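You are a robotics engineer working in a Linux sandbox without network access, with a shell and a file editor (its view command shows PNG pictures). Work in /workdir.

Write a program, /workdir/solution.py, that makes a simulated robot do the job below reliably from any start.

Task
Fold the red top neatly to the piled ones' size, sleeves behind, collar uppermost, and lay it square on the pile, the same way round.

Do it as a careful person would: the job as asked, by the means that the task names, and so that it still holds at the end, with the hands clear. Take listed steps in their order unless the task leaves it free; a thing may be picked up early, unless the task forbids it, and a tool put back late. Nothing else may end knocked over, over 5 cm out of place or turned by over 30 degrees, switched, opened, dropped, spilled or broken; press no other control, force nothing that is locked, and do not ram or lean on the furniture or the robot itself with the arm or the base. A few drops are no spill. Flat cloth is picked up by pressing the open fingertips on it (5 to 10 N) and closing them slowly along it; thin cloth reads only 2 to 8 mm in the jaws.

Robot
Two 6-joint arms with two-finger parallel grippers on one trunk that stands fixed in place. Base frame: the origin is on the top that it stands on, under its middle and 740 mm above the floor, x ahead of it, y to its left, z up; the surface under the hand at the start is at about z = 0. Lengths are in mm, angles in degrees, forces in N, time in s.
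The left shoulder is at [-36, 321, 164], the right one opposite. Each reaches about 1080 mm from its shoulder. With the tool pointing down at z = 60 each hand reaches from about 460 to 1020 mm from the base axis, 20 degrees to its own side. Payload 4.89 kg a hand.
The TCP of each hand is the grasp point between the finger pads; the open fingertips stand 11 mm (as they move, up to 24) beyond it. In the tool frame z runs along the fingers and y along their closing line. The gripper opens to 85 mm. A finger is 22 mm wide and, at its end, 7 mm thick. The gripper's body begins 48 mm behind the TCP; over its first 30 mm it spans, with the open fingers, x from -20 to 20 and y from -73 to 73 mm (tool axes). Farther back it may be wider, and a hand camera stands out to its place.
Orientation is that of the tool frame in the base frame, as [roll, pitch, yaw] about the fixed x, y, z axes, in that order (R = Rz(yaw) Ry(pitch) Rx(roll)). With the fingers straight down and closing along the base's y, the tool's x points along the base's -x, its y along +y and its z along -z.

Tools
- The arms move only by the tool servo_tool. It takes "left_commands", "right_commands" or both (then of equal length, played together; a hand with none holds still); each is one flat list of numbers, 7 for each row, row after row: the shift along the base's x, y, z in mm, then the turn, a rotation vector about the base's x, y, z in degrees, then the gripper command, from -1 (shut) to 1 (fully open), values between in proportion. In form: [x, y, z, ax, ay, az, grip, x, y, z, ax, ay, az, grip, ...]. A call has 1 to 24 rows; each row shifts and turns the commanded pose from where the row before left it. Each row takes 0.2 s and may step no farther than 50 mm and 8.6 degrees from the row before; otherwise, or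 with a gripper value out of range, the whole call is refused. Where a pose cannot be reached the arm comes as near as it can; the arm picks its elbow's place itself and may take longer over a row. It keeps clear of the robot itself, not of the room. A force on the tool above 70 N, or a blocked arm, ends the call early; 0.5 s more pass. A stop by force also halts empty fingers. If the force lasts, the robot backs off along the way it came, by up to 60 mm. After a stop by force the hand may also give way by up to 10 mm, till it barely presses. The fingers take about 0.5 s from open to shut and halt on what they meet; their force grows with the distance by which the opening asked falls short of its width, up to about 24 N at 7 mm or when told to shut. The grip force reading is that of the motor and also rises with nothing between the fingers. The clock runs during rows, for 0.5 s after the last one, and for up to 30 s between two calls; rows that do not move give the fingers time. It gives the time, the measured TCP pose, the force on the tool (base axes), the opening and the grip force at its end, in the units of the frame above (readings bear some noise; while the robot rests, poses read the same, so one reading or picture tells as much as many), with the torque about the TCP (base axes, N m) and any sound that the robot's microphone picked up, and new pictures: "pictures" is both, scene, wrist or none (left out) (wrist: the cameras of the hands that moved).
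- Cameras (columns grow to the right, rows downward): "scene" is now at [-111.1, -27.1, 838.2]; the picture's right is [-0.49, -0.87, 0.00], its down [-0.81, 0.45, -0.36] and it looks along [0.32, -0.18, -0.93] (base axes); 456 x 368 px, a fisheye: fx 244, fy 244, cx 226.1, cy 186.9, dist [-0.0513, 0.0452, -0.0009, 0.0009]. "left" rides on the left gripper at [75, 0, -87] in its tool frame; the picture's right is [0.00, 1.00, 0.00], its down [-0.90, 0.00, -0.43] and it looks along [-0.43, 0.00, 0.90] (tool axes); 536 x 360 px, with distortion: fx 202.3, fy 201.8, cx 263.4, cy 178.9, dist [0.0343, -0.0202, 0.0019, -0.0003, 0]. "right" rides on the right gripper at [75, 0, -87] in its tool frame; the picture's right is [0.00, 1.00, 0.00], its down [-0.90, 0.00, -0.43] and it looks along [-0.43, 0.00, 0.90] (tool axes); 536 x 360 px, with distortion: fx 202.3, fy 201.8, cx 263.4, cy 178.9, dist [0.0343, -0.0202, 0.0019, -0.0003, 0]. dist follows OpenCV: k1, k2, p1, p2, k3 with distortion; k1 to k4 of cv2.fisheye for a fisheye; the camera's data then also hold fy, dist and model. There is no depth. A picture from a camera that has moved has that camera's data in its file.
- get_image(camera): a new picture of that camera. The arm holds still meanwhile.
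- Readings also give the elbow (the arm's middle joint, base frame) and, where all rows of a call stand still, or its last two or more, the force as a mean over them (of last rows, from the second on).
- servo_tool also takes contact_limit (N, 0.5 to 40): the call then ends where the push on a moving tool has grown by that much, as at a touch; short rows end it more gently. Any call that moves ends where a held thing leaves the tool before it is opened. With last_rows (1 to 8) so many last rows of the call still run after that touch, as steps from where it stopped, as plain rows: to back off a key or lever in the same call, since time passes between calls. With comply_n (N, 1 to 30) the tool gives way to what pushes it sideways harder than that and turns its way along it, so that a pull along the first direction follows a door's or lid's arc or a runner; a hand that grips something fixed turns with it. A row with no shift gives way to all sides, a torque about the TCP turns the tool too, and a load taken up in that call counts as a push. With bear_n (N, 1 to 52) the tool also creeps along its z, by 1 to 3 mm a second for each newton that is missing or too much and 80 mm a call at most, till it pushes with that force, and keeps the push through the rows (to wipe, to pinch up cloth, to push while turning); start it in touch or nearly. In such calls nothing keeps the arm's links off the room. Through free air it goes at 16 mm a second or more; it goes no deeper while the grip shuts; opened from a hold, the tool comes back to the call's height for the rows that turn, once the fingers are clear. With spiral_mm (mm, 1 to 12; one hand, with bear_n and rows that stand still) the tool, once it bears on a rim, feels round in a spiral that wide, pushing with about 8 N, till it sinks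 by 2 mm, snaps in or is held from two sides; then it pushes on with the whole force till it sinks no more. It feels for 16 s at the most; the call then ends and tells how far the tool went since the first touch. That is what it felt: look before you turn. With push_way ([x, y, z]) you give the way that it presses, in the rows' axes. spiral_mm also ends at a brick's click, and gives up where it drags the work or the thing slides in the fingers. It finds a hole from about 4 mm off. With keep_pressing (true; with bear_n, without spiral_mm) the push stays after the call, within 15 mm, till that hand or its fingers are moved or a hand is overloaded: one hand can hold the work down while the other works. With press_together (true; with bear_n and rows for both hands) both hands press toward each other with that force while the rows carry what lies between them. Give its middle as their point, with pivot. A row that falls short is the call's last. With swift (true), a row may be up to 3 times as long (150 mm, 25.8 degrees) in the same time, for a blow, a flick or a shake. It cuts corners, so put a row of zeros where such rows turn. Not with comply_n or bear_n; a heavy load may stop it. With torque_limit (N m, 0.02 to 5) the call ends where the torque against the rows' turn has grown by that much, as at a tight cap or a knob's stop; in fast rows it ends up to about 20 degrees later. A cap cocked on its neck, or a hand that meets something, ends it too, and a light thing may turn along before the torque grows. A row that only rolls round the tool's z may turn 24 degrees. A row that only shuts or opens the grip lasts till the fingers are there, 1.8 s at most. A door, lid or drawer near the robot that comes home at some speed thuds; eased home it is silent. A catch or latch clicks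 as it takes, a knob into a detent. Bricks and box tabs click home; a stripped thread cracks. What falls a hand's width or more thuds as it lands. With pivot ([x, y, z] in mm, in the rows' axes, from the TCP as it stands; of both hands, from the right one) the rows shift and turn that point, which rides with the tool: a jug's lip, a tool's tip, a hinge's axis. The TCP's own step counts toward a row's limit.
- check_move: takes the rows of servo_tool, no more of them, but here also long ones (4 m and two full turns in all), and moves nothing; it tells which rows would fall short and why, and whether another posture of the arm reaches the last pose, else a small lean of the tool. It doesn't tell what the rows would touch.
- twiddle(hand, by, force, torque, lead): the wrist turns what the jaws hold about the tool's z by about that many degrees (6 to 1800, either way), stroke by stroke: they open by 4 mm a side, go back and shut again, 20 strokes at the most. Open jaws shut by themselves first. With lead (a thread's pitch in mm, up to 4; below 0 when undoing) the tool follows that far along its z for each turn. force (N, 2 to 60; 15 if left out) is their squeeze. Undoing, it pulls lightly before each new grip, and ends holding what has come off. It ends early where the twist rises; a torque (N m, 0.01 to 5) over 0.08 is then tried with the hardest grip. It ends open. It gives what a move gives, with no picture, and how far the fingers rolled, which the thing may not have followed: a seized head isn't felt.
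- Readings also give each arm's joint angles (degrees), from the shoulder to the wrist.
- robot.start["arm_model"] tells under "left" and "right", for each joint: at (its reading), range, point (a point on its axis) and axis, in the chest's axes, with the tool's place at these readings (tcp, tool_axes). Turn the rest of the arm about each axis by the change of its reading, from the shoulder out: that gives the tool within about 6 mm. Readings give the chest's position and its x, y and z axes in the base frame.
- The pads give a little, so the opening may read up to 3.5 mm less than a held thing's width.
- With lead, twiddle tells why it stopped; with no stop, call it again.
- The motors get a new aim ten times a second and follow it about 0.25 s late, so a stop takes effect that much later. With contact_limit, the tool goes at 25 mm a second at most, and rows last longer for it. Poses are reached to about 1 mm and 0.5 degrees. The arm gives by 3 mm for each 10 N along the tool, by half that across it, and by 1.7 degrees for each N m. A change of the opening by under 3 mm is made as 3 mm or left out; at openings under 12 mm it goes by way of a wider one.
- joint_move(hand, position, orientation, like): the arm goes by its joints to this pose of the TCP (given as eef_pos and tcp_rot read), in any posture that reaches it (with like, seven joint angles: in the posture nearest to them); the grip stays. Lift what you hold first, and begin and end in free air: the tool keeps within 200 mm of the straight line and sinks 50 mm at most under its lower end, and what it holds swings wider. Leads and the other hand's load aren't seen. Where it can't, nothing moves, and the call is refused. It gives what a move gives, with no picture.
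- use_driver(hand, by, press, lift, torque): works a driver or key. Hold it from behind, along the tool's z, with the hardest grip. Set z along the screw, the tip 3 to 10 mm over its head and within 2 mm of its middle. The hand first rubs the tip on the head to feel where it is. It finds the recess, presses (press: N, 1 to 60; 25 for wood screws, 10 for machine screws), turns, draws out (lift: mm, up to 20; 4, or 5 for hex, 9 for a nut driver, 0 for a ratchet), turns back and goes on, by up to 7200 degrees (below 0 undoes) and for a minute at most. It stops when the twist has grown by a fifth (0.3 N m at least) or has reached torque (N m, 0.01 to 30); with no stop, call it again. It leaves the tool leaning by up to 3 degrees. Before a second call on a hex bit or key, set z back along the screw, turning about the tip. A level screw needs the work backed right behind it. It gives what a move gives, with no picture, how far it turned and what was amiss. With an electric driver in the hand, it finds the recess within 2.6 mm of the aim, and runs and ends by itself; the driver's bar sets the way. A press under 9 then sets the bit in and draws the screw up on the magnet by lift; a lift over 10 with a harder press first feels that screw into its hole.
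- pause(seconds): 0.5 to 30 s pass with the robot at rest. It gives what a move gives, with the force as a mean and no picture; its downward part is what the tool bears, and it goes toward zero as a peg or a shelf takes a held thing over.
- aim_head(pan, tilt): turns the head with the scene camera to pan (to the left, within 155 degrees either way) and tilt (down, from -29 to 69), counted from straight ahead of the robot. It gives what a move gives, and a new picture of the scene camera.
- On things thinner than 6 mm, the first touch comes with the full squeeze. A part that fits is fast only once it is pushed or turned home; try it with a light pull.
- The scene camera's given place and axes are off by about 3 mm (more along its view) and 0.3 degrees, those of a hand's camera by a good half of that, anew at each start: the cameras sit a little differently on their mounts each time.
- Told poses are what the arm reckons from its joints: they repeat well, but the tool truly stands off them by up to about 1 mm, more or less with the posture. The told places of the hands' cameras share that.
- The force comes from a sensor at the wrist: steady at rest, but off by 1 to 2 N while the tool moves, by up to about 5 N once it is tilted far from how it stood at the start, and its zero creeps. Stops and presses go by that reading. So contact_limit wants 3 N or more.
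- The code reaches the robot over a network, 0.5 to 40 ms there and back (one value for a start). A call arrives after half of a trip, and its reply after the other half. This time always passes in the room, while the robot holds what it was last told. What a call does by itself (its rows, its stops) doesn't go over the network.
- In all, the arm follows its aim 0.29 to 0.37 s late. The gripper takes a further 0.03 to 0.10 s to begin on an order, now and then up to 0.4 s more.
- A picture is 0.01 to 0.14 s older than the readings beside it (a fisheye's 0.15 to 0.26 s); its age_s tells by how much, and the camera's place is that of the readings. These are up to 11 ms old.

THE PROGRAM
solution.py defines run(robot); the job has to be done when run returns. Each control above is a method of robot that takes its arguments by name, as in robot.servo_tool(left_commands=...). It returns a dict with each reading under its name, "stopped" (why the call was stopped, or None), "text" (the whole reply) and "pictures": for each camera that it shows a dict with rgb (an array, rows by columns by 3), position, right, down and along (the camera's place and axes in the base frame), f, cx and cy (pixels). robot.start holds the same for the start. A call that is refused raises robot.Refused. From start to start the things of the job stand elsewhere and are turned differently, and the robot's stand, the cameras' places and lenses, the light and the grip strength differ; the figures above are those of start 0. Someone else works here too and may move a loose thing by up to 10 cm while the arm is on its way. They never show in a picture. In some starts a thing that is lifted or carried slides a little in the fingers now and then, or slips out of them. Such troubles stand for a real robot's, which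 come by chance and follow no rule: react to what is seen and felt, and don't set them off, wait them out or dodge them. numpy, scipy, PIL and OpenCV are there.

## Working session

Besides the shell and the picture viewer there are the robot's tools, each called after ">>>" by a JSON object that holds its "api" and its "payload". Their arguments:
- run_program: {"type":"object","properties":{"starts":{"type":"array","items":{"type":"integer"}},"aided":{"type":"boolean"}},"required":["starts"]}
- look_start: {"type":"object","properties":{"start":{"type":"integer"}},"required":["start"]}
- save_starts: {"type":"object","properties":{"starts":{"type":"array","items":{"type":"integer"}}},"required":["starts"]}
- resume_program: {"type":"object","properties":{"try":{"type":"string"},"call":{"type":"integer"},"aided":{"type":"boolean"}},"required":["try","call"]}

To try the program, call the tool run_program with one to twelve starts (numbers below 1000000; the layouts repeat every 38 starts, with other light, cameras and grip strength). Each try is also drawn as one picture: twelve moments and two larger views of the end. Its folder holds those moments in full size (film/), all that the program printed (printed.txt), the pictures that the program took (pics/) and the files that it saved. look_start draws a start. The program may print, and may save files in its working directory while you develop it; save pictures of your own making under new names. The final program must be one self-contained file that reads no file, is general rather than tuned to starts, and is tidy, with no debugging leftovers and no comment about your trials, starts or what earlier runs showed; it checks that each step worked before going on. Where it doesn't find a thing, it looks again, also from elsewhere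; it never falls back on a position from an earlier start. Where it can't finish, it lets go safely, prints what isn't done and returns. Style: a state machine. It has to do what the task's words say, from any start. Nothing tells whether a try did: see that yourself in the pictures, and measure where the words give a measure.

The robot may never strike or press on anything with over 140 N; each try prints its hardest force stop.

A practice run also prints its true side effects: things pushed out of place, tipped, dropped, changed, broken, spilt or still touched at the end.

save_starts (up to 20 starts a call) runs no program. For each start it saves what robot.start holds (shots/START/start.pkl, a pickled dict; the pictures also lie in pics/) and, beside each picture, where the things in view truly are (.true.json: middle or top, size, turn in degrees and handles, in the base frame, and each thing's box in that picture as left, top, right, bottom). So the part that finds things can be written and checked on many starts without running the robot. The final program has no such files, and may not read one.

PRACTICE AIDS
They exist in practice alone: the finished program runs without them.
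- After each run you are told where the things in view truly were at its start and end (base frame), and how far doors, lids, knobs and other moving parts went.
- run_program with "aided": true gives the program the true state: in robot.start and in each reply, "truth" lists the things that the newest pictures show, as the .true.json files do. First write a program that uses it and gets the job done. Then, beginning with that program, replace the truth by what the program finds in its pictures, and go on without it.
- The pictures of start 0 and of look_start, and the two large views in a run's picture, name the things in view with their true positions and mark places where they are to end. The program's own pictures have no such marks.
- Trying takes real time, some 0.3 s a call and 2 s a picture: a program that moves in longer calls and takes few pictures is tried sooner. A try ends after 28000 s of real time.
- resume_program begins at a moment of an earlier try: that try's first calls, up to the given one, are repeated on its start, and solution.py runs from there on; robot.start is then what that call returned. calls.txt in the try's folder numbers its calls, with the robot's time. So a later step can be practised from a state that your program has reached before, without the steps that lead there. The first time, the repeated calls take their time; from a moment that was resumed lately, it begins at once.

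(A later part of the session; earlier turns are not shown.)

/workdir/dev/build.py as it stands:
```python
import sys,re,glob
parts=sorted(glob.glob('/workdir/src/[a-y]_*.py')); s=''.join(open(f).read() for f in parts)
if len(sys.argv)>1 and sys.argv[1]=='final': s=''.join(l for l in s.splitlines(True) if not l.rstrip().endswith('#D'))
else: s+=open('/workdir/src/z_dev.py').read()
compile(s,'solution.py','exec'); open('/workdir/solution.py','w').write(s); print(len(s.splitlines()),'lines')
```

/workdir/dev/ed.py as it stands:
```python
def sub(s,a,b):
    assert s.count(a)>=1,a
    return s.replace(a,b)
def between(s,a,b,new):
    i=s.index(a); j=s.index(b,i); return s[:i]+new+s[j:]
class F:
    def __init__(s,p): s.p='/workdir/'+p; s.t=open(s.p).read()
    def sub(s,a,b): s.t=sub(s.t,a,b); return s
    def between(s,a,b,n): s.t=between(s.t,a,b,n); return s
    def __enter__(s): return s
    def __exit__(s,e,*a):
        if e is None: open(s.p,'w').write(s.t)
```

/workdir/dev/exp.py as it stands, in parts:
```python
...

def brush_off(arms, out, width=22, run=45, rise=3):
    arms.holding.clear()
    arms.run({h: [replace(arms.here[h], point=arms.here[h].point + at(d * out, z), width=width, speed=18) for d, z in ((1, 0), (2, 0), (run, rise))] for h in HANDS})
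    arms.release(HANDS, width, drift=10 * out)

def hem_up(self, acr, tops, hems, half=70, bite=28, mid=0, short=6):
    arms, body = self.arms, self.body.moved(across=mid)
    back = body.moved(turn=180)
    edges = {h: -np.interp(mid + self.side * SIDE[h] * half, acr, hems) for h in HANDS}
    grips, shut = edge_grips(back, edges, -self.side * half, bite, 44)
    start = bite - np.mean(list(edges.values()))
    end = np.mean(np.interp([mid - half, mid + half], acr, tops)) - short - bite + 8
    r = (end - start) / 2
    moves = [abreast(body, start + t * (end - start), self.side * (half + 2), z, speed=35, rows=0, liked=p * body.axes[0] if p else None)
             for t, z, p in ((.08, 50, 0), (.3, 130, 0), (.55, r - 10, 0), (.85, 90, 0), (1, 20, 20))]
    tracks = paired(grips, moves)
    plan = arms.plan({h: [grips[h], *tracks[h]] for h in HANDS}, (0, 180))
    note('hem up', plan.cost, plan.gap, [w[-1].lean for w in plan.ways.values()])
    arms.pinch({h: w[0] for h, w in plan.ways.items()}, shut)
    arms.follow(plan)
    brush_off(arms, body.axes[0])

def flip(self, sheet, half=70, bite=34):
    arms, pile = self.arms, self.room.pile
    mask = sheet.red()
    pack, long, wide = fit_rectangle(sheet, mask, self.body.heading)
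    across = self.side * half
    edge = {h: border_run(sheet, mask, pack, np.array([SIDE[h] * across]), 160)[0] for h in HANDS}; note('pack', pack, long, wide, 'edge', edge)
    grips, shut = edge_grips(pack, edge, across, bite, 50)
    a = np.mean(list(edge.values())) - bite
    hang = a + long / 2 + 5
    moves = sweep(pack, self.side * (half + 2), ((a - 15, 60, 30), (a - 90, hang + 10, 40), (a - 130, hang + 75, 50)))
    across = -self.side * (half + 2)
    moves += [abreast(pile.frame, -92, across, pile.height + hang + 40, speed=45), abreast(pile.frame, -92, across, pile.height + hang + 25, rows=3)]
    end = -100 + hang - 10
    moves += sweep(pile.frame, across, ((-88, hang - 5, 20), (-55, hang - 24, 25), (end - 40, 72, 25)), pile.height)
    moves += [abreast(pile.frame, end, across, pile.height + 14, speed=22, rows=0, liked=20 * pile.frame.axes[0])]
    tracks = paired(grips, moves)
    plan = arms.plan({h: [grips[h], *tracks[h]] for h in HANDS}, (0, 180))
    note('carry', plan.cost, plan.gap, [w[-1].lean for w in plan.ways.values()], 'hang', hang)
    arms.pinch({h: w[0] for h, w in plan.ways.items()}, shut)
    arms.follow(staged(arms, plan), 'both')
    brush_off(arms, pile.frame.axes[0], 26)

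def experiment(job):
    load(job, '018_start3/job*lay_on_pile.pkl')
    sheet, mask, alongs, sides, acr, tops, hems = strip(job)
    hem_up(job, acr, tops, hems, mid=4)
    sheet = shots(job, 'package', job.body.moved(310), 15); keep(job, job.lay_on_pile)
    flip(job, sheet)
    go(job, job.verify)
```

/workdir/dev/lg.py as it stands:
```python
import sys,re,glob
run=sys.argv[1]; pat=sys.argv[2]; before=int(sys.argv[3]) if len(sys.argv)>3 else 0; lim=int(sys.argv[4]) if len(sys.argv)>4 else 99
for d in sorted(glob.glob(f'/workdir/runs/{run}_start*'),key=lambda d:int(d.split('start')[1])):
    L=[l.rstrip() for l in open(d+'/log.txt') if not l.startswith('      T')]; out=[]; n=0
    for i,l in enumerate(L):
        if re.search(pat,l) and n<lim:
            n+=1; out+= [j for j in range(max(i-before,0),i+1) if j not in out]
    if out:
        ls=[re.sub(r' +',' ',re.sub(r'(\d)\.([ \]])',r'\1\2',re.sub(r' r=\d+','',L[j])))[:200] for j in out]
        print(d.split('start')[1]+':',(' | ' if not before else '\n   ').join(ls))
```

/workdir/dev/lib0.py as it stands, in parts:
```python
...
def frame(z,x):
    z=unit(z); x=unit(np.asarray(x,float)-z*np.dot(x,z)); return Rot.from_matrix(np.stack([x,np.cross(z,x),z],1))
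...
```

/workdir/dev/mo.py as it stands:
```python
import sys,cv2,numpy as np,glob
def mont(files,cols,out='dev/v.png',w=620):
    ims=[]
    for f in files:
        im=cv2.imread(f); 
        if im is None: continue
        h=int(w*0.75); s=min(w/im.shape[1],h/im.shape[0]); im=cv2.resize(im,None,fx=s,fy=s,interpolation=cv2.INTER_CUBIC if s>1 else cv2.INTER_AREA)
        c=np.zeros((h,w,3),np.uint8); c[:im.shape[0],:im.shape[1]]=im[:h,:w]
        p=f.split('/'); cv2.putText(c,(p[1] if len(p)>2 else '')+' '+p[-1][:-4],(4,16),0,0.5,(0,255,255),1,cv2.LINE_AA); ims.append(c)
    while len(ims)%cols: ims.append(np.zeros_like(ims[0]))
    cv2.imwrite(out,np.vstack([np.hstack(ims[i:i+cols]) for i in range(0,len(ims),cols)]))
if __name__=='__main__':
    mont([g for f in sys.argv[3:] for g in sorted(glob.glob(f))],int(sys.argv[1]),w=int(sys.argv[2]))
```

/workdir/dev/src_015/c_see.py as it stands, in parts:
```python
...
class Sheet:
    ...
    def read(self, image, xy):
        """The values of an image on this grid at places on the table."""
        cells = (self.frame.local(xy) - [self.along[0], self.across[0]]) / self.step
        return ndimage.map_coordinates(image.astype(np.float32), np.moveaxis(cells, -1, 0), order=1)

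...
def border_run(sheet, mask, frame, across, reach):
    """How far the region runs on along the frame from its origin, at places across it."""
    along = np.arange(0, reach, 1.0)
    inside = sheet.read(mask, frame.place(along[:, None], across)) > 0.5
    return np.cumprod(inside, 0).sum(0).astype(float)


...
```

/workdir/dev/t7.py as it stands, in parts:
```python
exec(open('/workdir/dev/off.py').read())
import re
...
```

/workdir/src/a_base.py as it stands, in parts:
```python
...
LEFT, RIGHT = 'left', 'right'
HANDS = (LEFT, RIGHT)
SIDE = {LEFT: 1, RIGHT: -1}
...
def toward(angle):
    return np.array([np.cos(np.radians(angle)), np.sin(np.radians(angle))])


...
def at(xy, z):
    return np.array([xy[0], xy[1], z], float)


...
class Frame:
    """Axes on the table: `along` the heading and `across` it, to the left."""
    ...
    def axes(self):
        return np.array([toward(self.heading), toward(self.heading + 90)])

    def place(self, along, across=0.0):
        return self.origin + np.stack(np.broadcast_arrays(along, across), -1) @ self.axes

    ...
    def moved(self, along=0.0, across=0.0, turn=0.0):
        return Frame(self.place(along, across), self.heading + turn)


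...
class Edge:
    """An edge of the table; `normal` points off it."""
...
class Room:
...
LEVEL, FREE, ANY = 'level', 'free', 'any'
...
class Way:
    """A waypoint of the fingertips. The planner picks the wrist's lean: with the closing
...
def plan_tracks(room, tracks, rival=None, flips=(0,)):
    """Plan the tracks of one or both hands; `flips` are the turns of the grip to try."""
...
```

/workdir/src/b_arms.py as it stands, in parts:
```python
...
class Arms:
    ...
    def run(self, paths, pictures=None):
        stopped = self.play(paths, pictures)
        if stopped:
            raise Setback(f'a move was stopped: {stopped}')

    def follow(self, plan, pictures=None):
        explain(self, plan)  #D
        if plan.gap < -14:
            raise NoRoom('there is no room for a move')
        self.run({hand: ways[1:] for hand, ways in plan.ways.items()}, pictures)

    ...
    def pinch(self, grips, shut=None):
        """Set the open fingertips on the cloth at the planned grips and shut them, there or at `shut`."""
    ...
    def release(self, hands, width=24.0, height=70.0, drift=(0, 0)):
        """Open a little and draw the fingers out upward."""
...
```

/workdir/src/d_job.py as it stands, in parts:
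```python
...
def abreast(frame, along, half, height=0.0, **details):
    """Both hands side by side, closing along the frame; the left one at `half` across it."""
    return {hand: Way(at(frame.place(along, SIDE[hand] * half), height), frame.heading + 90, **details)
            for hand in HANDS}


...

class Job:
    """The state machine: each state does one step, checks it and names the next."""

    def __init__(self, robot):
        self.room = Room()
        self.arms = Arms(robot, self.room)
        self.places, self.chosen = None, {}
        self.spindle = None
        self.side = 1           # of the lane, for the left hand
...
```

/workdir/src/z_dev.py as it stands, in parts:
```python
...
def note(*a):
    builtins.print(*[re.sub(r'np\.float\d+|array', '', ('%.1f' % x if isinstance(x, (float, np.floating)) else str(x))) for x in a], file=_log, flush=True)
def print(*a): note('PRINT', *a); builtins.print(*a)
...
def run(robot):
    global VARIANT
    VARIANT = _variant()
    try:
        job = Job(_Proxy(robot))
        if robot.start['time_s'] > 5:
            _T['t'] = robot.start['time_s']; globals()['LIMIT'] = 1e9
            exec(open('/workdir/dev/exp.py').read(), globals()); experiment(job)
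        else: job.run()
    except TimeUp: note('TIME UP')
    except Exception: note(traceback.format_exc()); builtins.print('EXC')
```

View /workdir/dev/v.png

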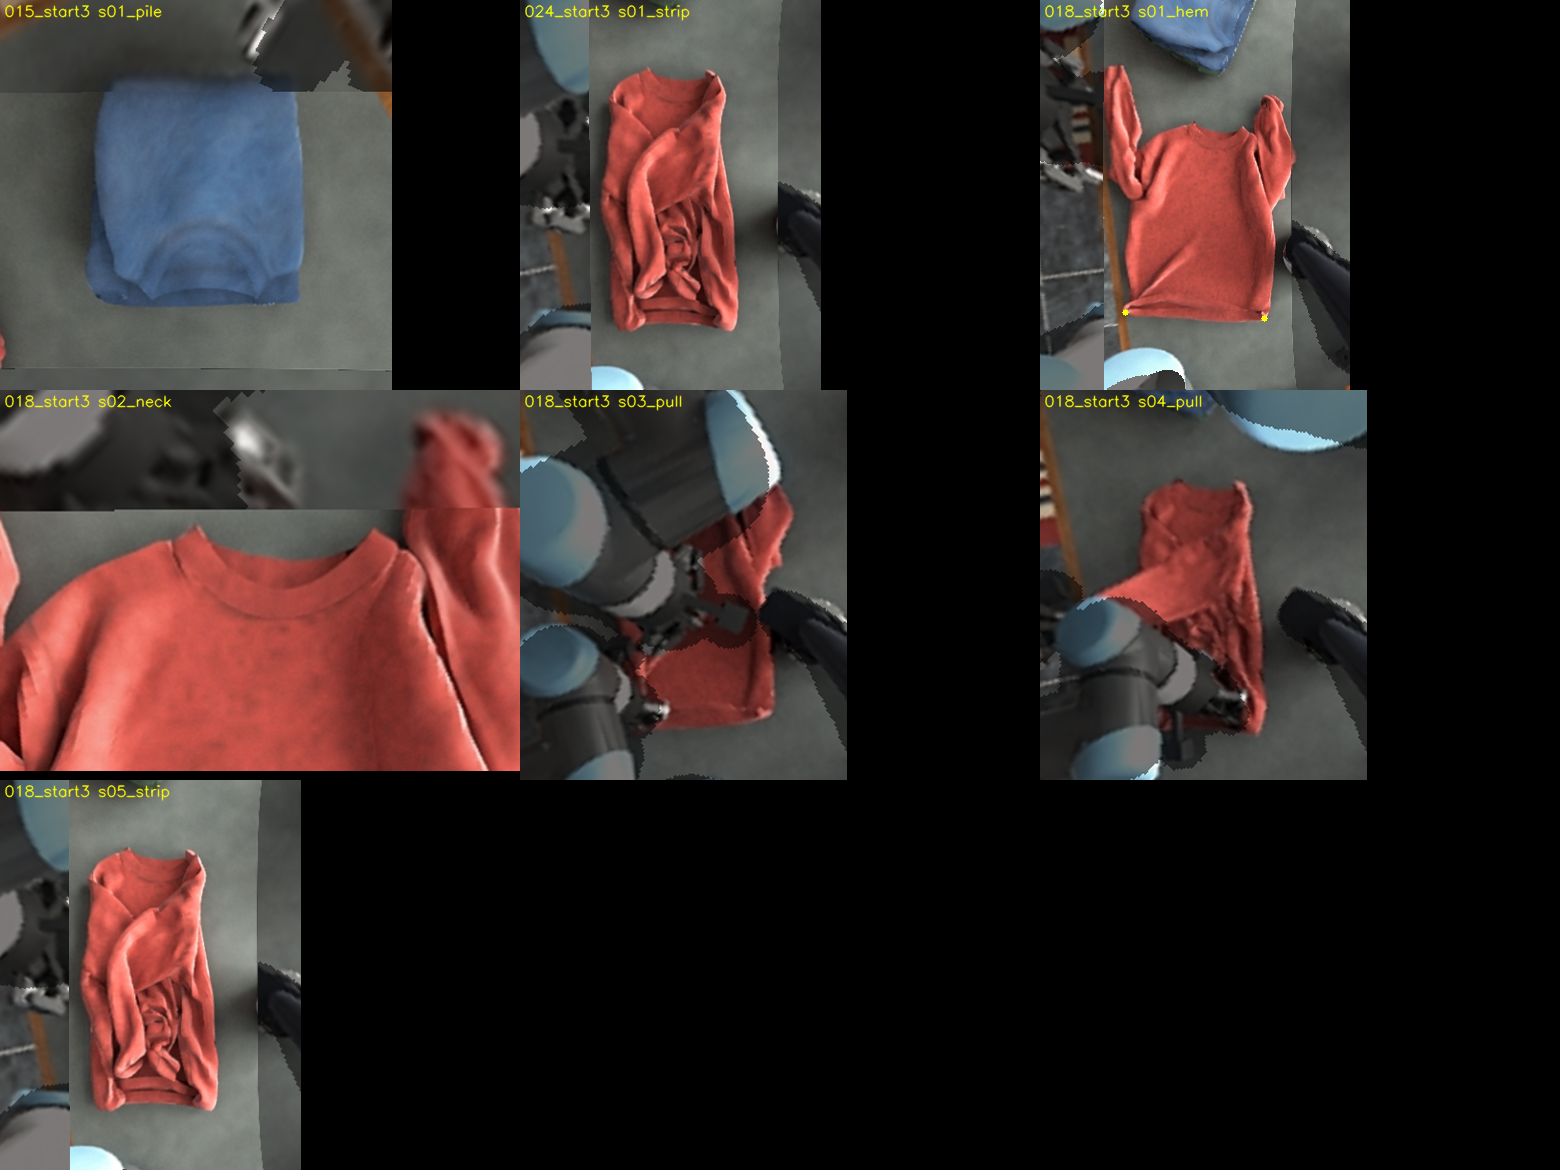

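```bash
cd /workdir && cat dev/pl.py; cat dev/mock.py | head -80; cat > /tmp/map1.py <<'E'
exec(open('/workdir/dev/off.py').read())
exec(open('/workdir/src/d_job.py').read().split('class Job')[0])
room=Room(edges=[Edge(toward(45),390),Edge(toward(-45),1200)])
for hd in (-37,-52,-67):
  for tw in (0,30,60,90):
    print('heading',hd,'twist',tw)
    for y in (280,240,200,160,120):
        row=[]
        for x in (60,100,140,180,220):
            f=Frame(np.array([x,y],float),hd)
            g=abreast(f,22,72,0.5,lean=LEVEL if tw<50 else FREE,width=44)
            g={h:replace(w,yaw=w.yaw-SIDE[h]*tw) for h,w in g.items()}
            p=plan_tracks(room,{h:[w] for h,w in g.items()},flips=(0,180))
            row.append('%4d/%4d'%(p.gap,p.cost))
        print(y,*row)
E
python3 /tmp/map1.py
```

```text
"""places for all layouts, drawn"""
import sys,os,pickle,json,time
os.makedirs('/tmp/mock',exist_ok=True); os.chdir('/tmp/mock')
exec(open('/workdir/solution.py').read())
class Rb: pass
def setup(n):
    rb=Rb(); rb.start=pickle.load(open(f'/workdir/shots/{n}/start.pkl','rb'))
    th={t['name']:t for t in json.load(open(f'/workdir/shots/{n}/pics/000_scene.true.json'))['things']}
    J=Job(rb); J.arms.pictures=rb.start['pictures']; J.room.edges=find_edges(overview(J.arms))
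    b=th['folded blue thermal top']; J.room.pile=Pile(Frame(np.array(b['centre'][:2]),b['yaw']+90),195,195,50)
    J.places=Places(J.room); J.side=-1 if n in (0,21) else 1
    return J,th
def draw(J,th,n,extra=()):
    k=0.26; im=np.full((290,270,3),255,np.uint8)
    P=lambda p:(int((560-p[1])*k),int((900-p[0])*k))
    def poly(f,a,c,col):
        q=np.array([P(f.place(x,y)) for x,y in ((a[0],c[0]),(a[1],c[0]),(a[1],c[1]),(a[0],c[1]))]); cv2.polylines(im,[q],True,col,1); cv2.line(im,tuple(q[0]),tuple(q[3]),col,2)
    for e in J.room.edges:
        t=np.array([-e.normal[1],e.normal[0]]); cv2.line(im,P(e.normal*e.offset+2000*t),P(e.normal*e.offset-2000*t),(0,0,0),1+2*e.walled)
    for c,r in (((60,420),85),((60,-420),85),((45,0),45),((-45,0),45)): cv2.circle(im,P(c),int(r*k),(99,99,99),-1)
    poly(J.room.pile.frame,(100,-100),(-100,100),(255,0,0))
    for f,a,c,col in extra: poly(f,a,c,col)
    cv2.putText(im,str(n),(3,14),0,.5,(0,0,0)); return im
if __name__=='__main__':
    ims=[]
    for n in map(int,sys.argv[1:]):
        J,th=setup(n); ims.append(draw(J,th,n,[(J.lane(),(0,490),(-150,150),(0,0,255))]))
    while len(ims)%6: ims.append(ims[0]*0)
    cv2.imwrite('/workdir/dev/v.png',np.vstack([np.hstack(ims[i:i+6]) for i in range(0,len(ims),6)]))
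"""dry run without the simulator: perfect arm, start picture, faked perception"""
import sys,os,pickle,time,json
os.makedirs('/tmp/mock',exist_ok=True); os.chdir('/tmp/mock'); open('log.txt','w')
exec(open('/workdir/solution.py').read())
class Mock:
    def __init__(s,n):
        s.start=pickle.load(open(f'/workdir/shots/{n}/start.pkl','rb')); s.r=dict(s.start); s.t=0; s.c=time.process_time()
    def servo_tool(s,**k):
        r=dict(s.r); r['text']=''; r['stopped']=None
        if 'contact_limit' in k: k={q:(v[:7*7] if 'comm' in q else v) for q,v in k.items()}; r['stopped']='touch'
        for h in HANDS:
            if h+'_commands' in k:
                rows=np.reshape(k[h+'_commands'],(-1,7)); p=np.array(r[h+'_eef_pos']); R=Rotation.from_euler('xyz',r[h+'_tcp_rot'],degrees=True); m=3 if k.get('swift') else 1
                assert len(rows)<=24 and length(rows[:,:3]).max()<=50*m and length(rows[:,3:6]).max()<=8.6*m and abs(rows[:,6]).max()<=1,rows
                assert h not in JOB.arms.holding or rows[:,6].max()<-.99,'opens'
                for w in rows: p=p+w[:3]; R=Rotation.from_rotvec(w[3:6],degrees=True)*R
                r[h+'_eef_pos']=p; r[h+'_tcp_rot']=R.as_euler('xyz',degrees=True); r[h+'_width']=max((rows[-1,6]+1)*42.5,2.5)
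        d=np.array(r['left_eef_pos'])-r['right_eef_pos']; f=max(length(d)-800,0)*.04*d/length(d); r['left_wrist_force']=-f; r['right_wrist_force']=f
        s.t+=.2*len(rows)+.5+time.process_time()-s.c; s.c=time.process_time(); r['time_s']=s.t; s.r=r; return r
    def aim_head(s,**k): return s.r
    def get_image(s,**k): return s.r
exec(open('/workdir/dev/mock_more.py').read())
for n in map(int,sys.argv[1:]):
    VARIANT=0; N=n; FLIPS=[1]; note('=====',n); _T['t']=0; LIMIT=1e9; JOB=Job(_Proxy(Mock(n))); c=time.process_time(); JOB.run(); note('cpu',time.process_time()-c)
heading -37 twist 0
280  -90/1104  -24/ 198  -12/ 153   -6/ 226    1/  55
240  -89/ 970  -89/ 972   -4/ 106   12/   5   19/   0
200  -90/ 975  -89/ 972    3/  58   19/   0   20/   0
160  -87/ 949  -87/ 949   14/   2   18/   0   25/   0
120  -89/1080  -13/ 151   17/   2   21/   0   21/   0
heading -37 twist 30
280  -15/ 451  -32/ 463  -11/ 280    8/   7   20/   0
240  -31/ 610  -17/ 338    7/   8   22/   0   21/   0
200  -23/ 539  -11/ 141   12/   2   21/   0   21/   0
160  -17/ 389    6/  10   20/   0   24/   0   25/   0
120  -21/ 186  -14/ 153    6/   5   20/   0   21/   0
heading -37 twist 60
280   -4/ 105   18/   2   25/   1   23/   0   20/   0
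240   18/   2   25/   0   27/   0   21/   0   21/   0
200   11/   3   21/   0   20/   0   22/   0   29/   0
160   12/   4   18/   3   22/   0   27/   0   25/   0
120   -9/ 131   -7/ 119   18/   1   20/   0   21/   0
heading -37 twist 90
280   -4/ 105   18/   2   19/   1   22/   0   19/   0
240   19/   1   22/   0   21/   0   21/   0   21/   0
200   20/   0   20/   0   19/   0   22/   0   29/   0
160   10/   5   18/   2   21/   0   27/   0   25/   0
120  -10/ 134   -6/ 110   20/   1   20/   0   21/   0
heading -52 twist 0
280  -91/1096  -12/ 392  -31/ 454  -40/ 527  -34/ 473
240  -89/ 973  -19/ 469  -27/ 417  -16/ 324    8/   4
200  -90/ 974   -6/ 225    3/  25   17/   0   22/   0
160  -11/ 266   10/   6   17/   0   17/   0   28/   0
120  -19/ 178    0/  74   12/   2   24/   1   24/   0
heading -52 twist 30
280  -45/ 614  -55/ 658  -51/ 615  -24/ 390    7/   9
240  -50/ 610  -48/ 589  -19/ 352    7/   7   20/   0
200  -31/ 452  -12/ 282   10/   6   18/   0   22/   0
160   -1/ 165    1/  56    8/   3   23/   0   25/   0
120  -14/ 150   -5/ 121   11/   3   25/   0   33/   0
heading -52 twist 60
280    8/   9   23/   3   17/   1   19/   1   20/   0
240   18/   2   25/   1   20/   0   20/   0   27/   0
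200   12/   2   18/   1   20/   0   23/   0   22/   0
160   11/   7   16/   2   18/   0   22/   0   25/   0
120   -9/ 126   -4/ 101   13/   3   21/   0   29/   0
heading -52 twist 90
280   10/   7   22/   2   20/   1   19/   0   20/   0
240   20/   1   20/   0   30/   0   19/   0   27/   0
200    9/   3   14/   1   27/   0   25/   0   22/   0
160   14/   6   15/   2   23/   0   22/   0   25/   0
120    0/  77   -1/  81    9/   3   20/   0   29/   0
heading -67 twist 0
280   -9/ 134  -24/ 393  -45/ 610  -55/ 654  -41/ 528
240  -26/ 502  -41/ 537  -48/ 592  -30/ 442   -9/ 254
200  -29/ 439  -14/ 306   -8/ 245    9/   5   19/   0
160    6/   8   11/   2   22/   0   19/   0   26/   0
120  -10/ 132    2/  55   15/   3   20/   1   19/   0
heading -67 twist 30
280  -57/ 672  -76/ 841  -69/ 780  -51/ 522  -26/ 393
240  -54/ 646  -58/ 676  -40/ 523  -13/ 293    9/   5
200  -28/ 422  -15/ 308    1/ 107   21/   0   18/   0
160    0/ 154   10/   4   20/   0   18/   0   21/   0
120   -4/ 101    1/  94   13/   3   20/   0   21/   0
heading -67 twist 60
280    0/  78   14/   5   19/   2   21/   1   20/   0
240   17/   4   18/   2   17/   1   21/   0   33/   0
200   15/   2   18/   1   22/   0   20/   0   26/   0
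160   13/   4   18/   1   22/   0   22/   0   36/   0
120    7/   8    6/  10   13/   2   20/   0   27/   0
heading -67 twist 90
280    2/ 101    8/   6   21/   2   23/   1   21/   0
240   17/   2   23/   1   23/   0   21/   0   21/   0
200    9/   3   14/   1   23/   0   25/   0   24/   0
160   16/   4   17/   4   13/   2   22/   0   38/   0
120    7/   7    6/   8   14/   3   18/   0   27/   0
```

```bash
cd /workdir && cat > /tmp/map1.py <<'E'
exec(open('/workdir/dev/off.py').read())
exec(open('/workdir/src/d_job.py').read().split('class Job')[0])
room=Room(edges=[Edge(toward(45),390),Edge(toward(-45),1200)])
T=(0,20,40,60,75,90)
for hd in (-45,-52,-60):
    print('heading',hd)
    for y in (280,240,200,160):
        row=[]
        for x in (60,100,140,180):
            f=Frame(np.array([x,y],float),hd); res=[]
            for tl,tr in itertools.product(T,T):
                g=abreast(f,22,76,0.5,lean=LEVEL,width=44)
                g={h:replace(w,yaw=w.yaw-SIDE[h]*(tl if h==LEFT else tr)) for h,w in g.items()}
                p=plan_tracks(room,{h:[w] for h,w in g.items()},flips=(0,180))
                res.append((p.cost+(tl**2+tr**2)/400,tl,tr,p.gap))
            c,tl,tr,gap=min(res); row.append('%2d,%2d g%3d c%4d |'%(tl,tr,gap,c))
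        print(y,*row)
E
time python3 /tmp/map1.py; python3 dev/lg.py 015 'place lane' 
```

```text
heading -45
280 90,90 g  5 c  51 | 20,75 g  8 c  26 |  0,60 g 14 c  13 |  0,40 g 10 c  10 |
240 40,90 g 15 c  29 | 20,75 g 16 c  18 |  0,60 g 15 c  10 |  0,40 g 19 c   4 |
200 40,90 g  6 c  30 | 75, 0 g 14 c  16 | 40, 0 g 14 c   5 |  0, 0 g 18 c   0 |
160 40, 0 g  6 c  12 | 20, 0 g  9 c   6 |  0, 0 g 19 c   0 |  0, 0 g 20 c   0 |
heading -52
280 90,90 g  9 c  48 | 75,75 g  4 c  39 |  0,60 g  7 c  21 |  0,60 g  8 c  16 |
240 40,90 g 11 c  29 | 20,75 g  7 c  21 |  0,60 g 10 c  13 |  0,40 g 11 c   7 |
200 20,90 g  0 c  87 | 75, 0 g 11 c  17 | 40, 0 g 13 c   6 |  0, 0 g 17 c   0 |
160 40, 0 g  4 c   9 | 20, 0 g 12 c   3 |  0, 0 g 15 c   1 |  0, 0 g 16 c   0 |
heading -60
280  0, 0 g-15 c 160 | 75,90 g 11 c  41 | 60,75 g  5 c  32 | 60,60 g 13 c  22 |
240 90, 0 g-25 c 420 |  0,90 g 16 c  23 |  0,75 g 17 c  15 |  0,60 g 21 c   9 |
200 60, 0 g -2 c 190 | 60, 0 g  4 c  19 | 60, 0 g 15 c  10 |  0, 0 g 16 c   1 |
160 20, 0 g 10 c   4 |  0, 0 g 16 c   1 |  0, 0 g 17 c   0 |  0, 0 g 26 c   0 |
2: place lane [ 140 -260] 60.0 5
3: place lane [100 240] -52.5 7
8: place lane [140 240] -52.5 1
13: place lane [ 140 -240] 52.5 4
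16: place lane [ 120 -240] 52.5 5
21: place lane [ 740 -120] -180.0 0
26: place lane [ 120 -280] 60.0 6
36: place lane [140 200] -52.5 4
real	1m21.248s
user	1m21.304s
sys	0m0.068s
```

```bash
cd /workdir && python3 - <<'E'
import sys; sys.path.insert(0,'dev')
from ed import *
with F('dev/exp.py') as f:
    f.between('def hem_up','def flip','''def hem_up(self, sheet, mask, bite=(27, 25), width=46, short=4):
    arms, body = self.arms, self.body
    corner = {}
    for h in HANDS:
        s = self.side * SIDE[h]
        edge = np.median(border_run(sheet, mask, body.moved(turn=90 * s), -s * np.arange(35, 70, 5.0), 200))
        hem = 100 - np.median(border_run(sheet, mask, body.moved(100, turn=180), -s * (edge - np.arange(14, 40, 4.0)), 160))
        corner[h] = np.array([hem + bite[0], s * (edge - bite[1])])
    top = 300 + border_run(sheet, mask, body.moved(300), np.arange(-70, 71, 4.0), 160).max()
    note('corners', corner, 'top', top)
    end = top - short - bite[0] + 6
    def track(h, twist):
        s = self.side * SIDE[h]; a, c = corner[h]
        inward = body.heading - s * twist
        shut = body.place(a, c)
        ways = [Way(at(shut - width / 2 * toward(inward), 0.5), inward + 90, LEVEL, width)]
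        for t, z, f in ((.08, 50, 0.05), (.3, 130, .3), (.55, 165, .55), (.85, 90, .9), (1, 20, 1)):
            ways.append(Way(at(body.place(a + t * (end - a), c + 2 * s), z), inward + 90 + 2 * s * twist * f, LEVEL if t == 1 else FREE, speed=35, rows=0))
        return ways, at(shut, 0.5), toward(body.heading + s * twist)
    T = (0, 25, 50, 75, 90)
    rated = []
    for tw in sorted(itertools.product(T, T), key=lambda t: t[0] ** 2 + t[1] ** 2):
        pen = (tw[0] ** 2 + tw[1] ** 2) / 300
        if rated and pen > min(rated)[0]: break
        p = plan_tracks(self.room, {h: track(h, t)[0][:1] for h, t in zip(HANDS, tw)}, flips=(0, 180))
        rated.append((p.cost + pen, tw))
    note('twists', [(round(c), t) for c, t in sorted(rated)[:4]])
    plans = []
    for c, tw in sorted(rated)[:3]:
        plan = arms.plan({h: track(h, t)[0] for h, t in zip(HANDS, tw)}, (0, 180))
        note('hem up', tw, plan.cost, plan.gap, [w[-1].lean for w in plan.ways.values()])
        plans.append((plan.cost + (tw[0] ** 2 + tw[1] ** 2) / 300, tw, plan))
        if plan.gap > 4: break
    _, tw, plan = min(plans, key=lambda o: o[0])
    tr = {h: track(h, t) for h, t in zip(HANDS, tw)}
    arms.pinch({h: w[0] for h, w in plan.ways.items()}, {h: tr[h][1] for h in HANDS})
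    arms.follow(plan, 'both')
    brush_off(arms, {h: tr[h][2] for h in HANDS})

''')
    f.between('def brush_off','def hem_up','''def brush_off(arms, out, width=22, run=42, rise=3):
    arms.holding.clear()
    arms.run({h: [replace(arms.here[h], point=arms.here[h].point + at(d * out[h], z), width=width, speed=18) for d, z in ((1, 0), (2, 0), (run, rise))] for h in HANDS})
    arms.release(HANDS, width)

''')
    f.sub("brush_off(arms, pile.frame.axes[0], 26)","brush_off(arms, dict.fromkeys(HANDS, pile.frame.axes[0]), 26)")
    f.sub("hem_up(job, acr, tops, hems, mid=4)","hem_up(job, sheet, mask)")
    f.sub("def flip(self, sheet, half=70","def flip(self, sheet, half=66")
E
python3 dev/build.py; tail -12 runs/018_start3/calls.txt | cut -c1-100; cat runs/024_start3/log.txt | cut -c1-220
```

```text
1609 lines
38 88.6 s servo_tool
39 92.3 s servo_tool
40 99.2 s servo_tool
41 103.3 s servo_tool
42 106.4 s servo_tool
43 107.9 s servo_tool
44 110.0 s servo_tool
45 113.3 s servo_tool
46 115.2 s servo_tool
47 118.6 s servo_tool
48 120.5 s servo_tool
49 123.0 s servo_tool
#1 servo1 t=111.0 r=11 [450. 470. 354.] w21.4 f[-1. -0. -1.] [208.  74. 243.] w85.0 f[-0.  0. -0.]
      T [ 98. 167.  10.] [166. 202.   5.] [241. -35.  20.] [319.   4.  22.] neck [293. -84.   2.] 0.4
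sides [[  0.  87.  92.  93.  95.  95.  93.  95.  99. 107. 111. 110. 108. 102. 101. 100.  96.  94.  96.  92.  75.   0.]
 [  0. 100. 106. 104. 107. 105. 103. 101. 101. 100.  97.  92.  88.  85.  80.  78.  77.  77.  83.  85.  15.   0.]]
tops [300. 300. 300. 408. 413. 402. 401. 399. 399. 401. 402. 404. 408. 415. 415. 410. 407. 402. 396. 382. 300.]
hems [ 20.   7.  11.  11.  14.  16.  17.  17.  17.  17.  19.  19.  19.  17.  17.  11.   6.   7.   8.  32. 100.]
hem up 458.1 -12.3 [([11., -6.]), ([  8., -13.])]
  plan 189 -20 -20.2 body-shoulder left 9 10 [158. 288.  24.] [42. 27.] [ -25.  -11.  152.   91.   96. -175.]
  plan 374 -29 -28.8 wrist/upper right 16 17 [ 42. 209.  24.] [-8. -5.] [ 83.  28. 104. 139.  82.  49.]
Traceback (most recent call last):
  File "solution.py", line 1606, in run
    exec(open('/workdir/dev/exp.py').read(), globals()); experiment(job)
                                                         ~~~~~~~~~~^^^^^
  File "<string>", line 195, in experiment
  File "<string>", line 166, in hem_up
  File "solution.py", line 643, in pinch
    self.travel({**idle, **{hand: way.raised(24) for hand, way in grips.items()}})
    ~~~~~~~~~~~^^^^^^^^^^^^^^^^^^^^^^^^^^^^^^^^^^^^^^^^^^^^^^^^^^^^^^^^^^^^^^^^^^^
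  File "solution.py", line 618, in travel
    self.follow(self.route({hand: goals[hand]}), pictures)
    ~~~~~~~~~~~^^^^^^^^^^^^^^^^^^^^^^^^^^^^^^^^^^^^^^^^^^^
  File "solution.py", line 567, in follow
    raise NoRoom('there is no room for a move')
<run_path>.NoRoom: there is no room for a move
```

>>> {"api": "resume_program", "payload": {"try": "018_start3", "call": 44, "aided": true}}

```text
start 3: the program ran to its end; ended at 156 s after 16 calls; force stops 0; side effects: none; picture: runs/025_start3/film.png
truly, at the start (base frame, mm): red thermal top middle [220.0, -11.0, 27.0], its own corners (two of the hem, then the upper outer ends) [[277.0, -89.0, 2.0], [126.0, 83.0, 4.0], [205.0, 39.0, 1.0], [237.0, -17.0, 1.0]], the middle of its top edge [130.0, -13.0, 2.0], 16% lying open; folded blue thermal top middle [461.0, -234.0, 39.0], turned 108.0 degrees; folded green thermal top middle [464.0, -245.0, 13.0], turned 106.0 degrees
truly, at the end (base frame, mm): red thermal top middle [493.0, -229.0, 73.0], its own corners (two of the hem, then the upper outer ends) [[532.0, -252.0, 65.0], [488.0, -153.0, 85.0], [464.0, -279.0, 66.0], [443.0, -186.0, 73.0]], the middle of its top edge [421.0, -253.0, 58.0], 20% lying open; folded blue thermal top middle [461.0, -234.0, 39.0], turned 108.0 degrees; folded green thermal top middle [464.0, -245.0, 13.0], turned 106.0 degrees
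```

```bash
cd /workdir && cat runs/025_start3/log.txt | cut -c1-220; ls runs/025_start3/pics; rm -f dev/v.png; python3 dev/mo.py 2 700 'runs/025_start3/s02*.png' 'runs/025_start3/s03*.png' 'runs/025_start3/film/*1[12]*.png'; ls runs/025_start3/film
```

```text
#1 servo1 t=111.0 r=11 [450. 470. 354.] w21.4 f[-1. -0. -1.] [208.  74. 243.] w85.0 f[-0.  0. -0.]
      T [ 98. 167.  10.] [166. 202.   5.] [241. -35.  20.] [319.   4.  22.] neck [293. -84.   2.] 0.4
sides [[  0.  87.  92.  94.  95.  95.  93.  95.  99. 107. 111. 110. 108. 102. 101. 100.  96.  94.  96.  92.  75.   0.]
 [  0. 100. 106. 104. 107. 104. 102. 101. 101. 100.  97.  92.  88.  85.  80.  78.  77.  77.  83.  85.  15.   0.]]
tops [300. 300. 300. 408. 413. 402. 401. 399. 399. 401. 402. 404. 408. 415. 415. 410. 407. 402. 396. 382. 300.]
hems [ 20.   7.  10.  11.  14.  16.  17.  17.  17.  17.  19.  19.  17.  17.  17.  11.   6.   7.   8.  33. 100.]
corners {'left': ([34., 68.]), 'right': ([ 37., -81.])} top 417.0
twists [(42, (25, 90)), (69, (50, 90)), (153, (0, 90)), (280, (0, 75))]
hem up (25, 90) 59.0 2.4 [([3., 4.]), ([-3.,  4.])]
hem up (50, 90) 53.5 2.4 [([ 3., -4.]), ([1., 5.])]
hem up (0, 90) 179.0 -8.7 [([8., 5.]), ([ 3., -4.])]
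#2 servo8 t=115.8 r=19 [178. 292.  46.] w45.6 f[-1.  0. -3.] [208.  74. 243.] w85.0 f[-0.  0. -0.]
      T [ 98. 167.  10.] [166. 202.   5.] [241. -35.  20.] [319.   4.  22.] neck [293. -84.   2.] 0.4
  plan 140 -1 -0.9 camera-foot right 7 8 [ 21. 172.  24.] [ 24. -38.] [ 64.  28. 132. 188. 127. -49.]
#3 servo7 t=118.0 r=24 [178. 293.  46.] w45.6 f[-1.  0. -3.] [ 30. 159.  48.] w46.0 f[-0.  2. -1.]
      T [ 98. 167.  10.] [166. 202.   5.] [241. -35.  20.] [319.   4.  22.] neck [293. -84.   2.] 0.4
#4 servo5 t=120.2 r=45 [183. 270.  25.] w2.7 f[-1.  0.  3.] [ 50. 170.  29.] w2.0 f[-1.  1. 10.]
      T [ 97. 167.  10.] [166. 200.   5.] [241. -34.  20.] [319.   5.  22.] neck [293. -83.   2.] 0.4
  plan 59 2 2.4 camera-foot right 0 10 [ 21. 172.   0.] [ 24. -38.] [ 64.  32. 132. 192. 127. -49.]
#5 servo24 t=125.8 r=118 [360. -31.  45.] w2.7 f[-1. -1.  0.] [ 230. -115.   45.] w2.0 f[-0.  0.  1.]
      T [198.  41.  32.] [292.  81.  21.] [242. -45.  11.] [321.  -1.  12.] neck [297. -85.   2.] 0.2
#6 servo5 t=127.6 r=135 [396. -53.  48.] w21.4 f[-1. -1. -1.] [ 195. -137.   48.] w21.8 f[0. 0. 0.]
      T [194.  45.  25.] [290.  84.  21.] [241. -46.  12.] [321.   0.  13.] neck [297. -85.   2.] 0.2
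#7 servo4 t=129.2 r=139 [396. -52. 118.] w21.4 f[-1. -0. -1.] [ 196. -133.  120.] w21.8 f[ 0. -0. -0.]
      T [194.  45.  25.] [290.  84.  21.] [241. -46.  12.] [321.   0.  13.] neck [297. -85.   2.] 0.2
#8 servo5 t=131.3 r=144 [450. 470. 354.] w21.4 f[-1.  0. -0.] [216.  22. 226.] w85.0 f[-0. -0. -0.]
      T [194.  45.  25.] [290.  84.  21.] [241. -46.  12.] [321.   0.  13.] neck [297. -85.   2.] 0.2
pack Frame(origin=([250.,   1.]), heading=(-59.16664493804997)) 179.5 215.1 edge {'left': (90.0), 'right': (93.0)}
carry 3.8 16.2 [([-15.,   0.]), ([-11.,  -6.])] hang 152.2
#9 servo9 t=134.7 r=151 [349. -34.  46.] w49.9 f[-1. -0.  0.] [ 236. -107.   47.] w50.3 f[-0.  0.  0.]
      T [194.  45.  25.] [290.  84.  21.] [241. -46.  12.] [321.   0.  13.] neck [297. -85.   2.] 0.2
#10 servo5 t=141.2 r=220 [336. -13.  28.] w5.9 f[-1. -1.  9.] [224. -84.  29.] w4.7 f[-1.  1.  9.]
      T [195.  43.  26.] [291.  84.  21.] [235. -40.  10.] [320.   7.   3.] neck [285. -61.   8.] 0.2
#11 servo22 t=146.3 r=282 [ 533. -151.  251.] w5.5 f[-1. -1. -1.] [ 570. -286.  253.] w4.7 f[-0.  1. -1.]
      T [ 539. -249.   89.] [ 532. -143.  103.] [ 553. -257.  190.] [ 539. -161.  184.] neck [ 558. -220.  225.] 0.1
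#12 servo10 t=149.0 r=319 [ 397. -184.   89.] w5.5 f[-1. -1.  1.] [ 434. -320.   90.] w4.7 f[0. 1. 1.]
      T [ 531. -253.   67.] [ 486. -153.   84.] [ 461. -282.   63.] [ 438. -186.   71.] neck [ 430. -254.   68.] 0.2
#13 servo5 t=150.7 r=337 [ 356. -195.   94.] w26.5 f[-2. -0.  1.] [ 393. -331.   95.] w25.7 f[ 0.  0. -1.]
      T [ 532. -252.   65.] [ 488. -153.   85.] [ 464. -279.   66.] [ 443. -186.   73.] neck [ 421. -253.   58.] 0.2
#14 servo4 t=152.2 r=342 [ 356. -194.  164.] w26.5 f[-1. -0.  0.] [ 393. -331.  164.] w25.7 f[ 0.  0. -1.]
      T [ 532. -252.   65.] [ 488. -153.   85.] [ 464. -279.   66.] [ 443. -186.   73.] neck [ 421. -253.   58.] 0.2
STATE verify
#15 servo6 t=154.6 r=349 [450. 470. 354.] w26.5 f[-0. -1. -1.] [ 489. -241.  270.] w85.0 f[-0.  0. -0.]
      T [ 532. -252.   65.] [ 488. -153.   85.] [ 464. -279.   66.] [ 443. -186.   73.] neck [ 421. -253.   58.] 0.2
FINAL [-16.   4.] -0.5 175.3 228.5
#16 servo2 t=155.8 r=351 [449. 470. 354.] w26.5 f[-1. -1. -1.] [ 451. -471.  341.] w85.0 f[-0. -1. -0.]
      T [ 532. -252.   65.] [ 488. -153.   85.] [ 464. -279.   66.] [ 443. -186.   73.] neck [ 421. -253.   58.] 0.2
064_left.json
064_left.png
064_right.json
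064_right.png
064_scene.json
064_scene.png
065_left.json
065_left.png
065_right.json
065_right.png
065_scene.json
065_scene.png
070_left.json
070_left.png
070_right.json
070_right.png
070_scene.json
070_scene.png
073_left.json
073_left.png
073_right.json
073_right.png
073_scene.json
073_scene.png
077_left.json
077_left.png
077_right.json
077_right.png
077_scene.json
077_scene.png
078_left.json
078_left.png
078_right.json
078_right.png
078_scene.json
078_scene.png
081_left.json
081_left.png
081_right.json
081_right.png
081_scene.json
081_scene.png
00_108s.png
01_110s.png
02_111s.png
03_118s.png
04_126s.png
05_131s.png
06_131s.png
07_141s.png
08_146s.png
09_149s.png
10_155s.png
11_156s.png
```

View /workdir/dev/v.png

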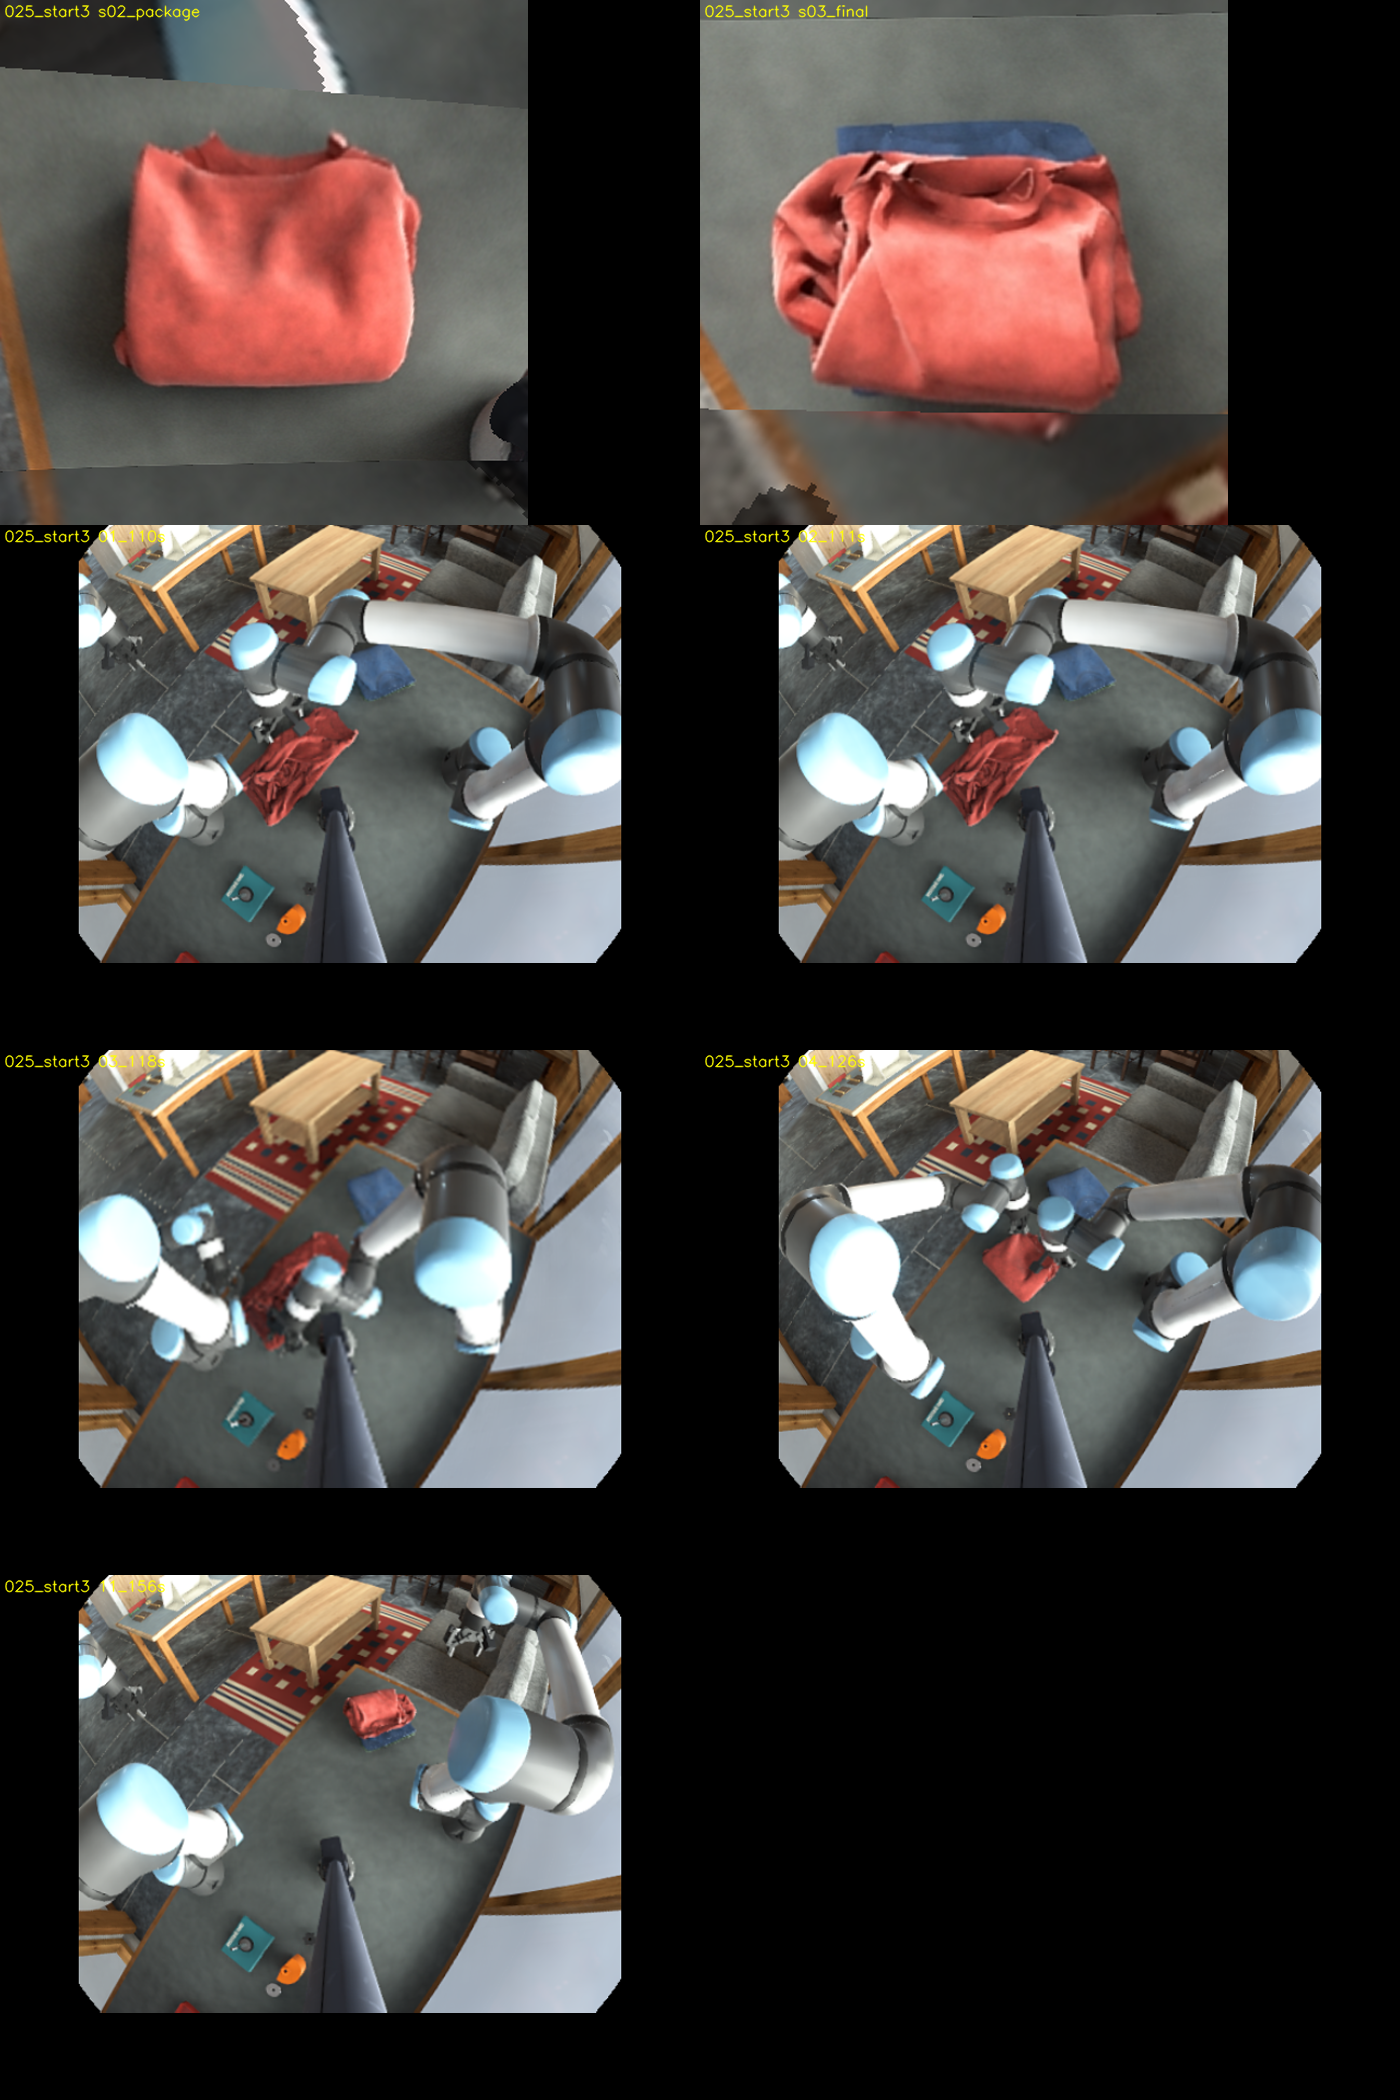

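```bash
cd /workdir && rm -f dev/v.png; python3 dev/mo.py 3 600 'runs/025_start3/pics/070*.png' 'runs/025_start3/pics/077*.png' 'runs/025_start3/pics/078*.png'
```

```text
(no output)
```

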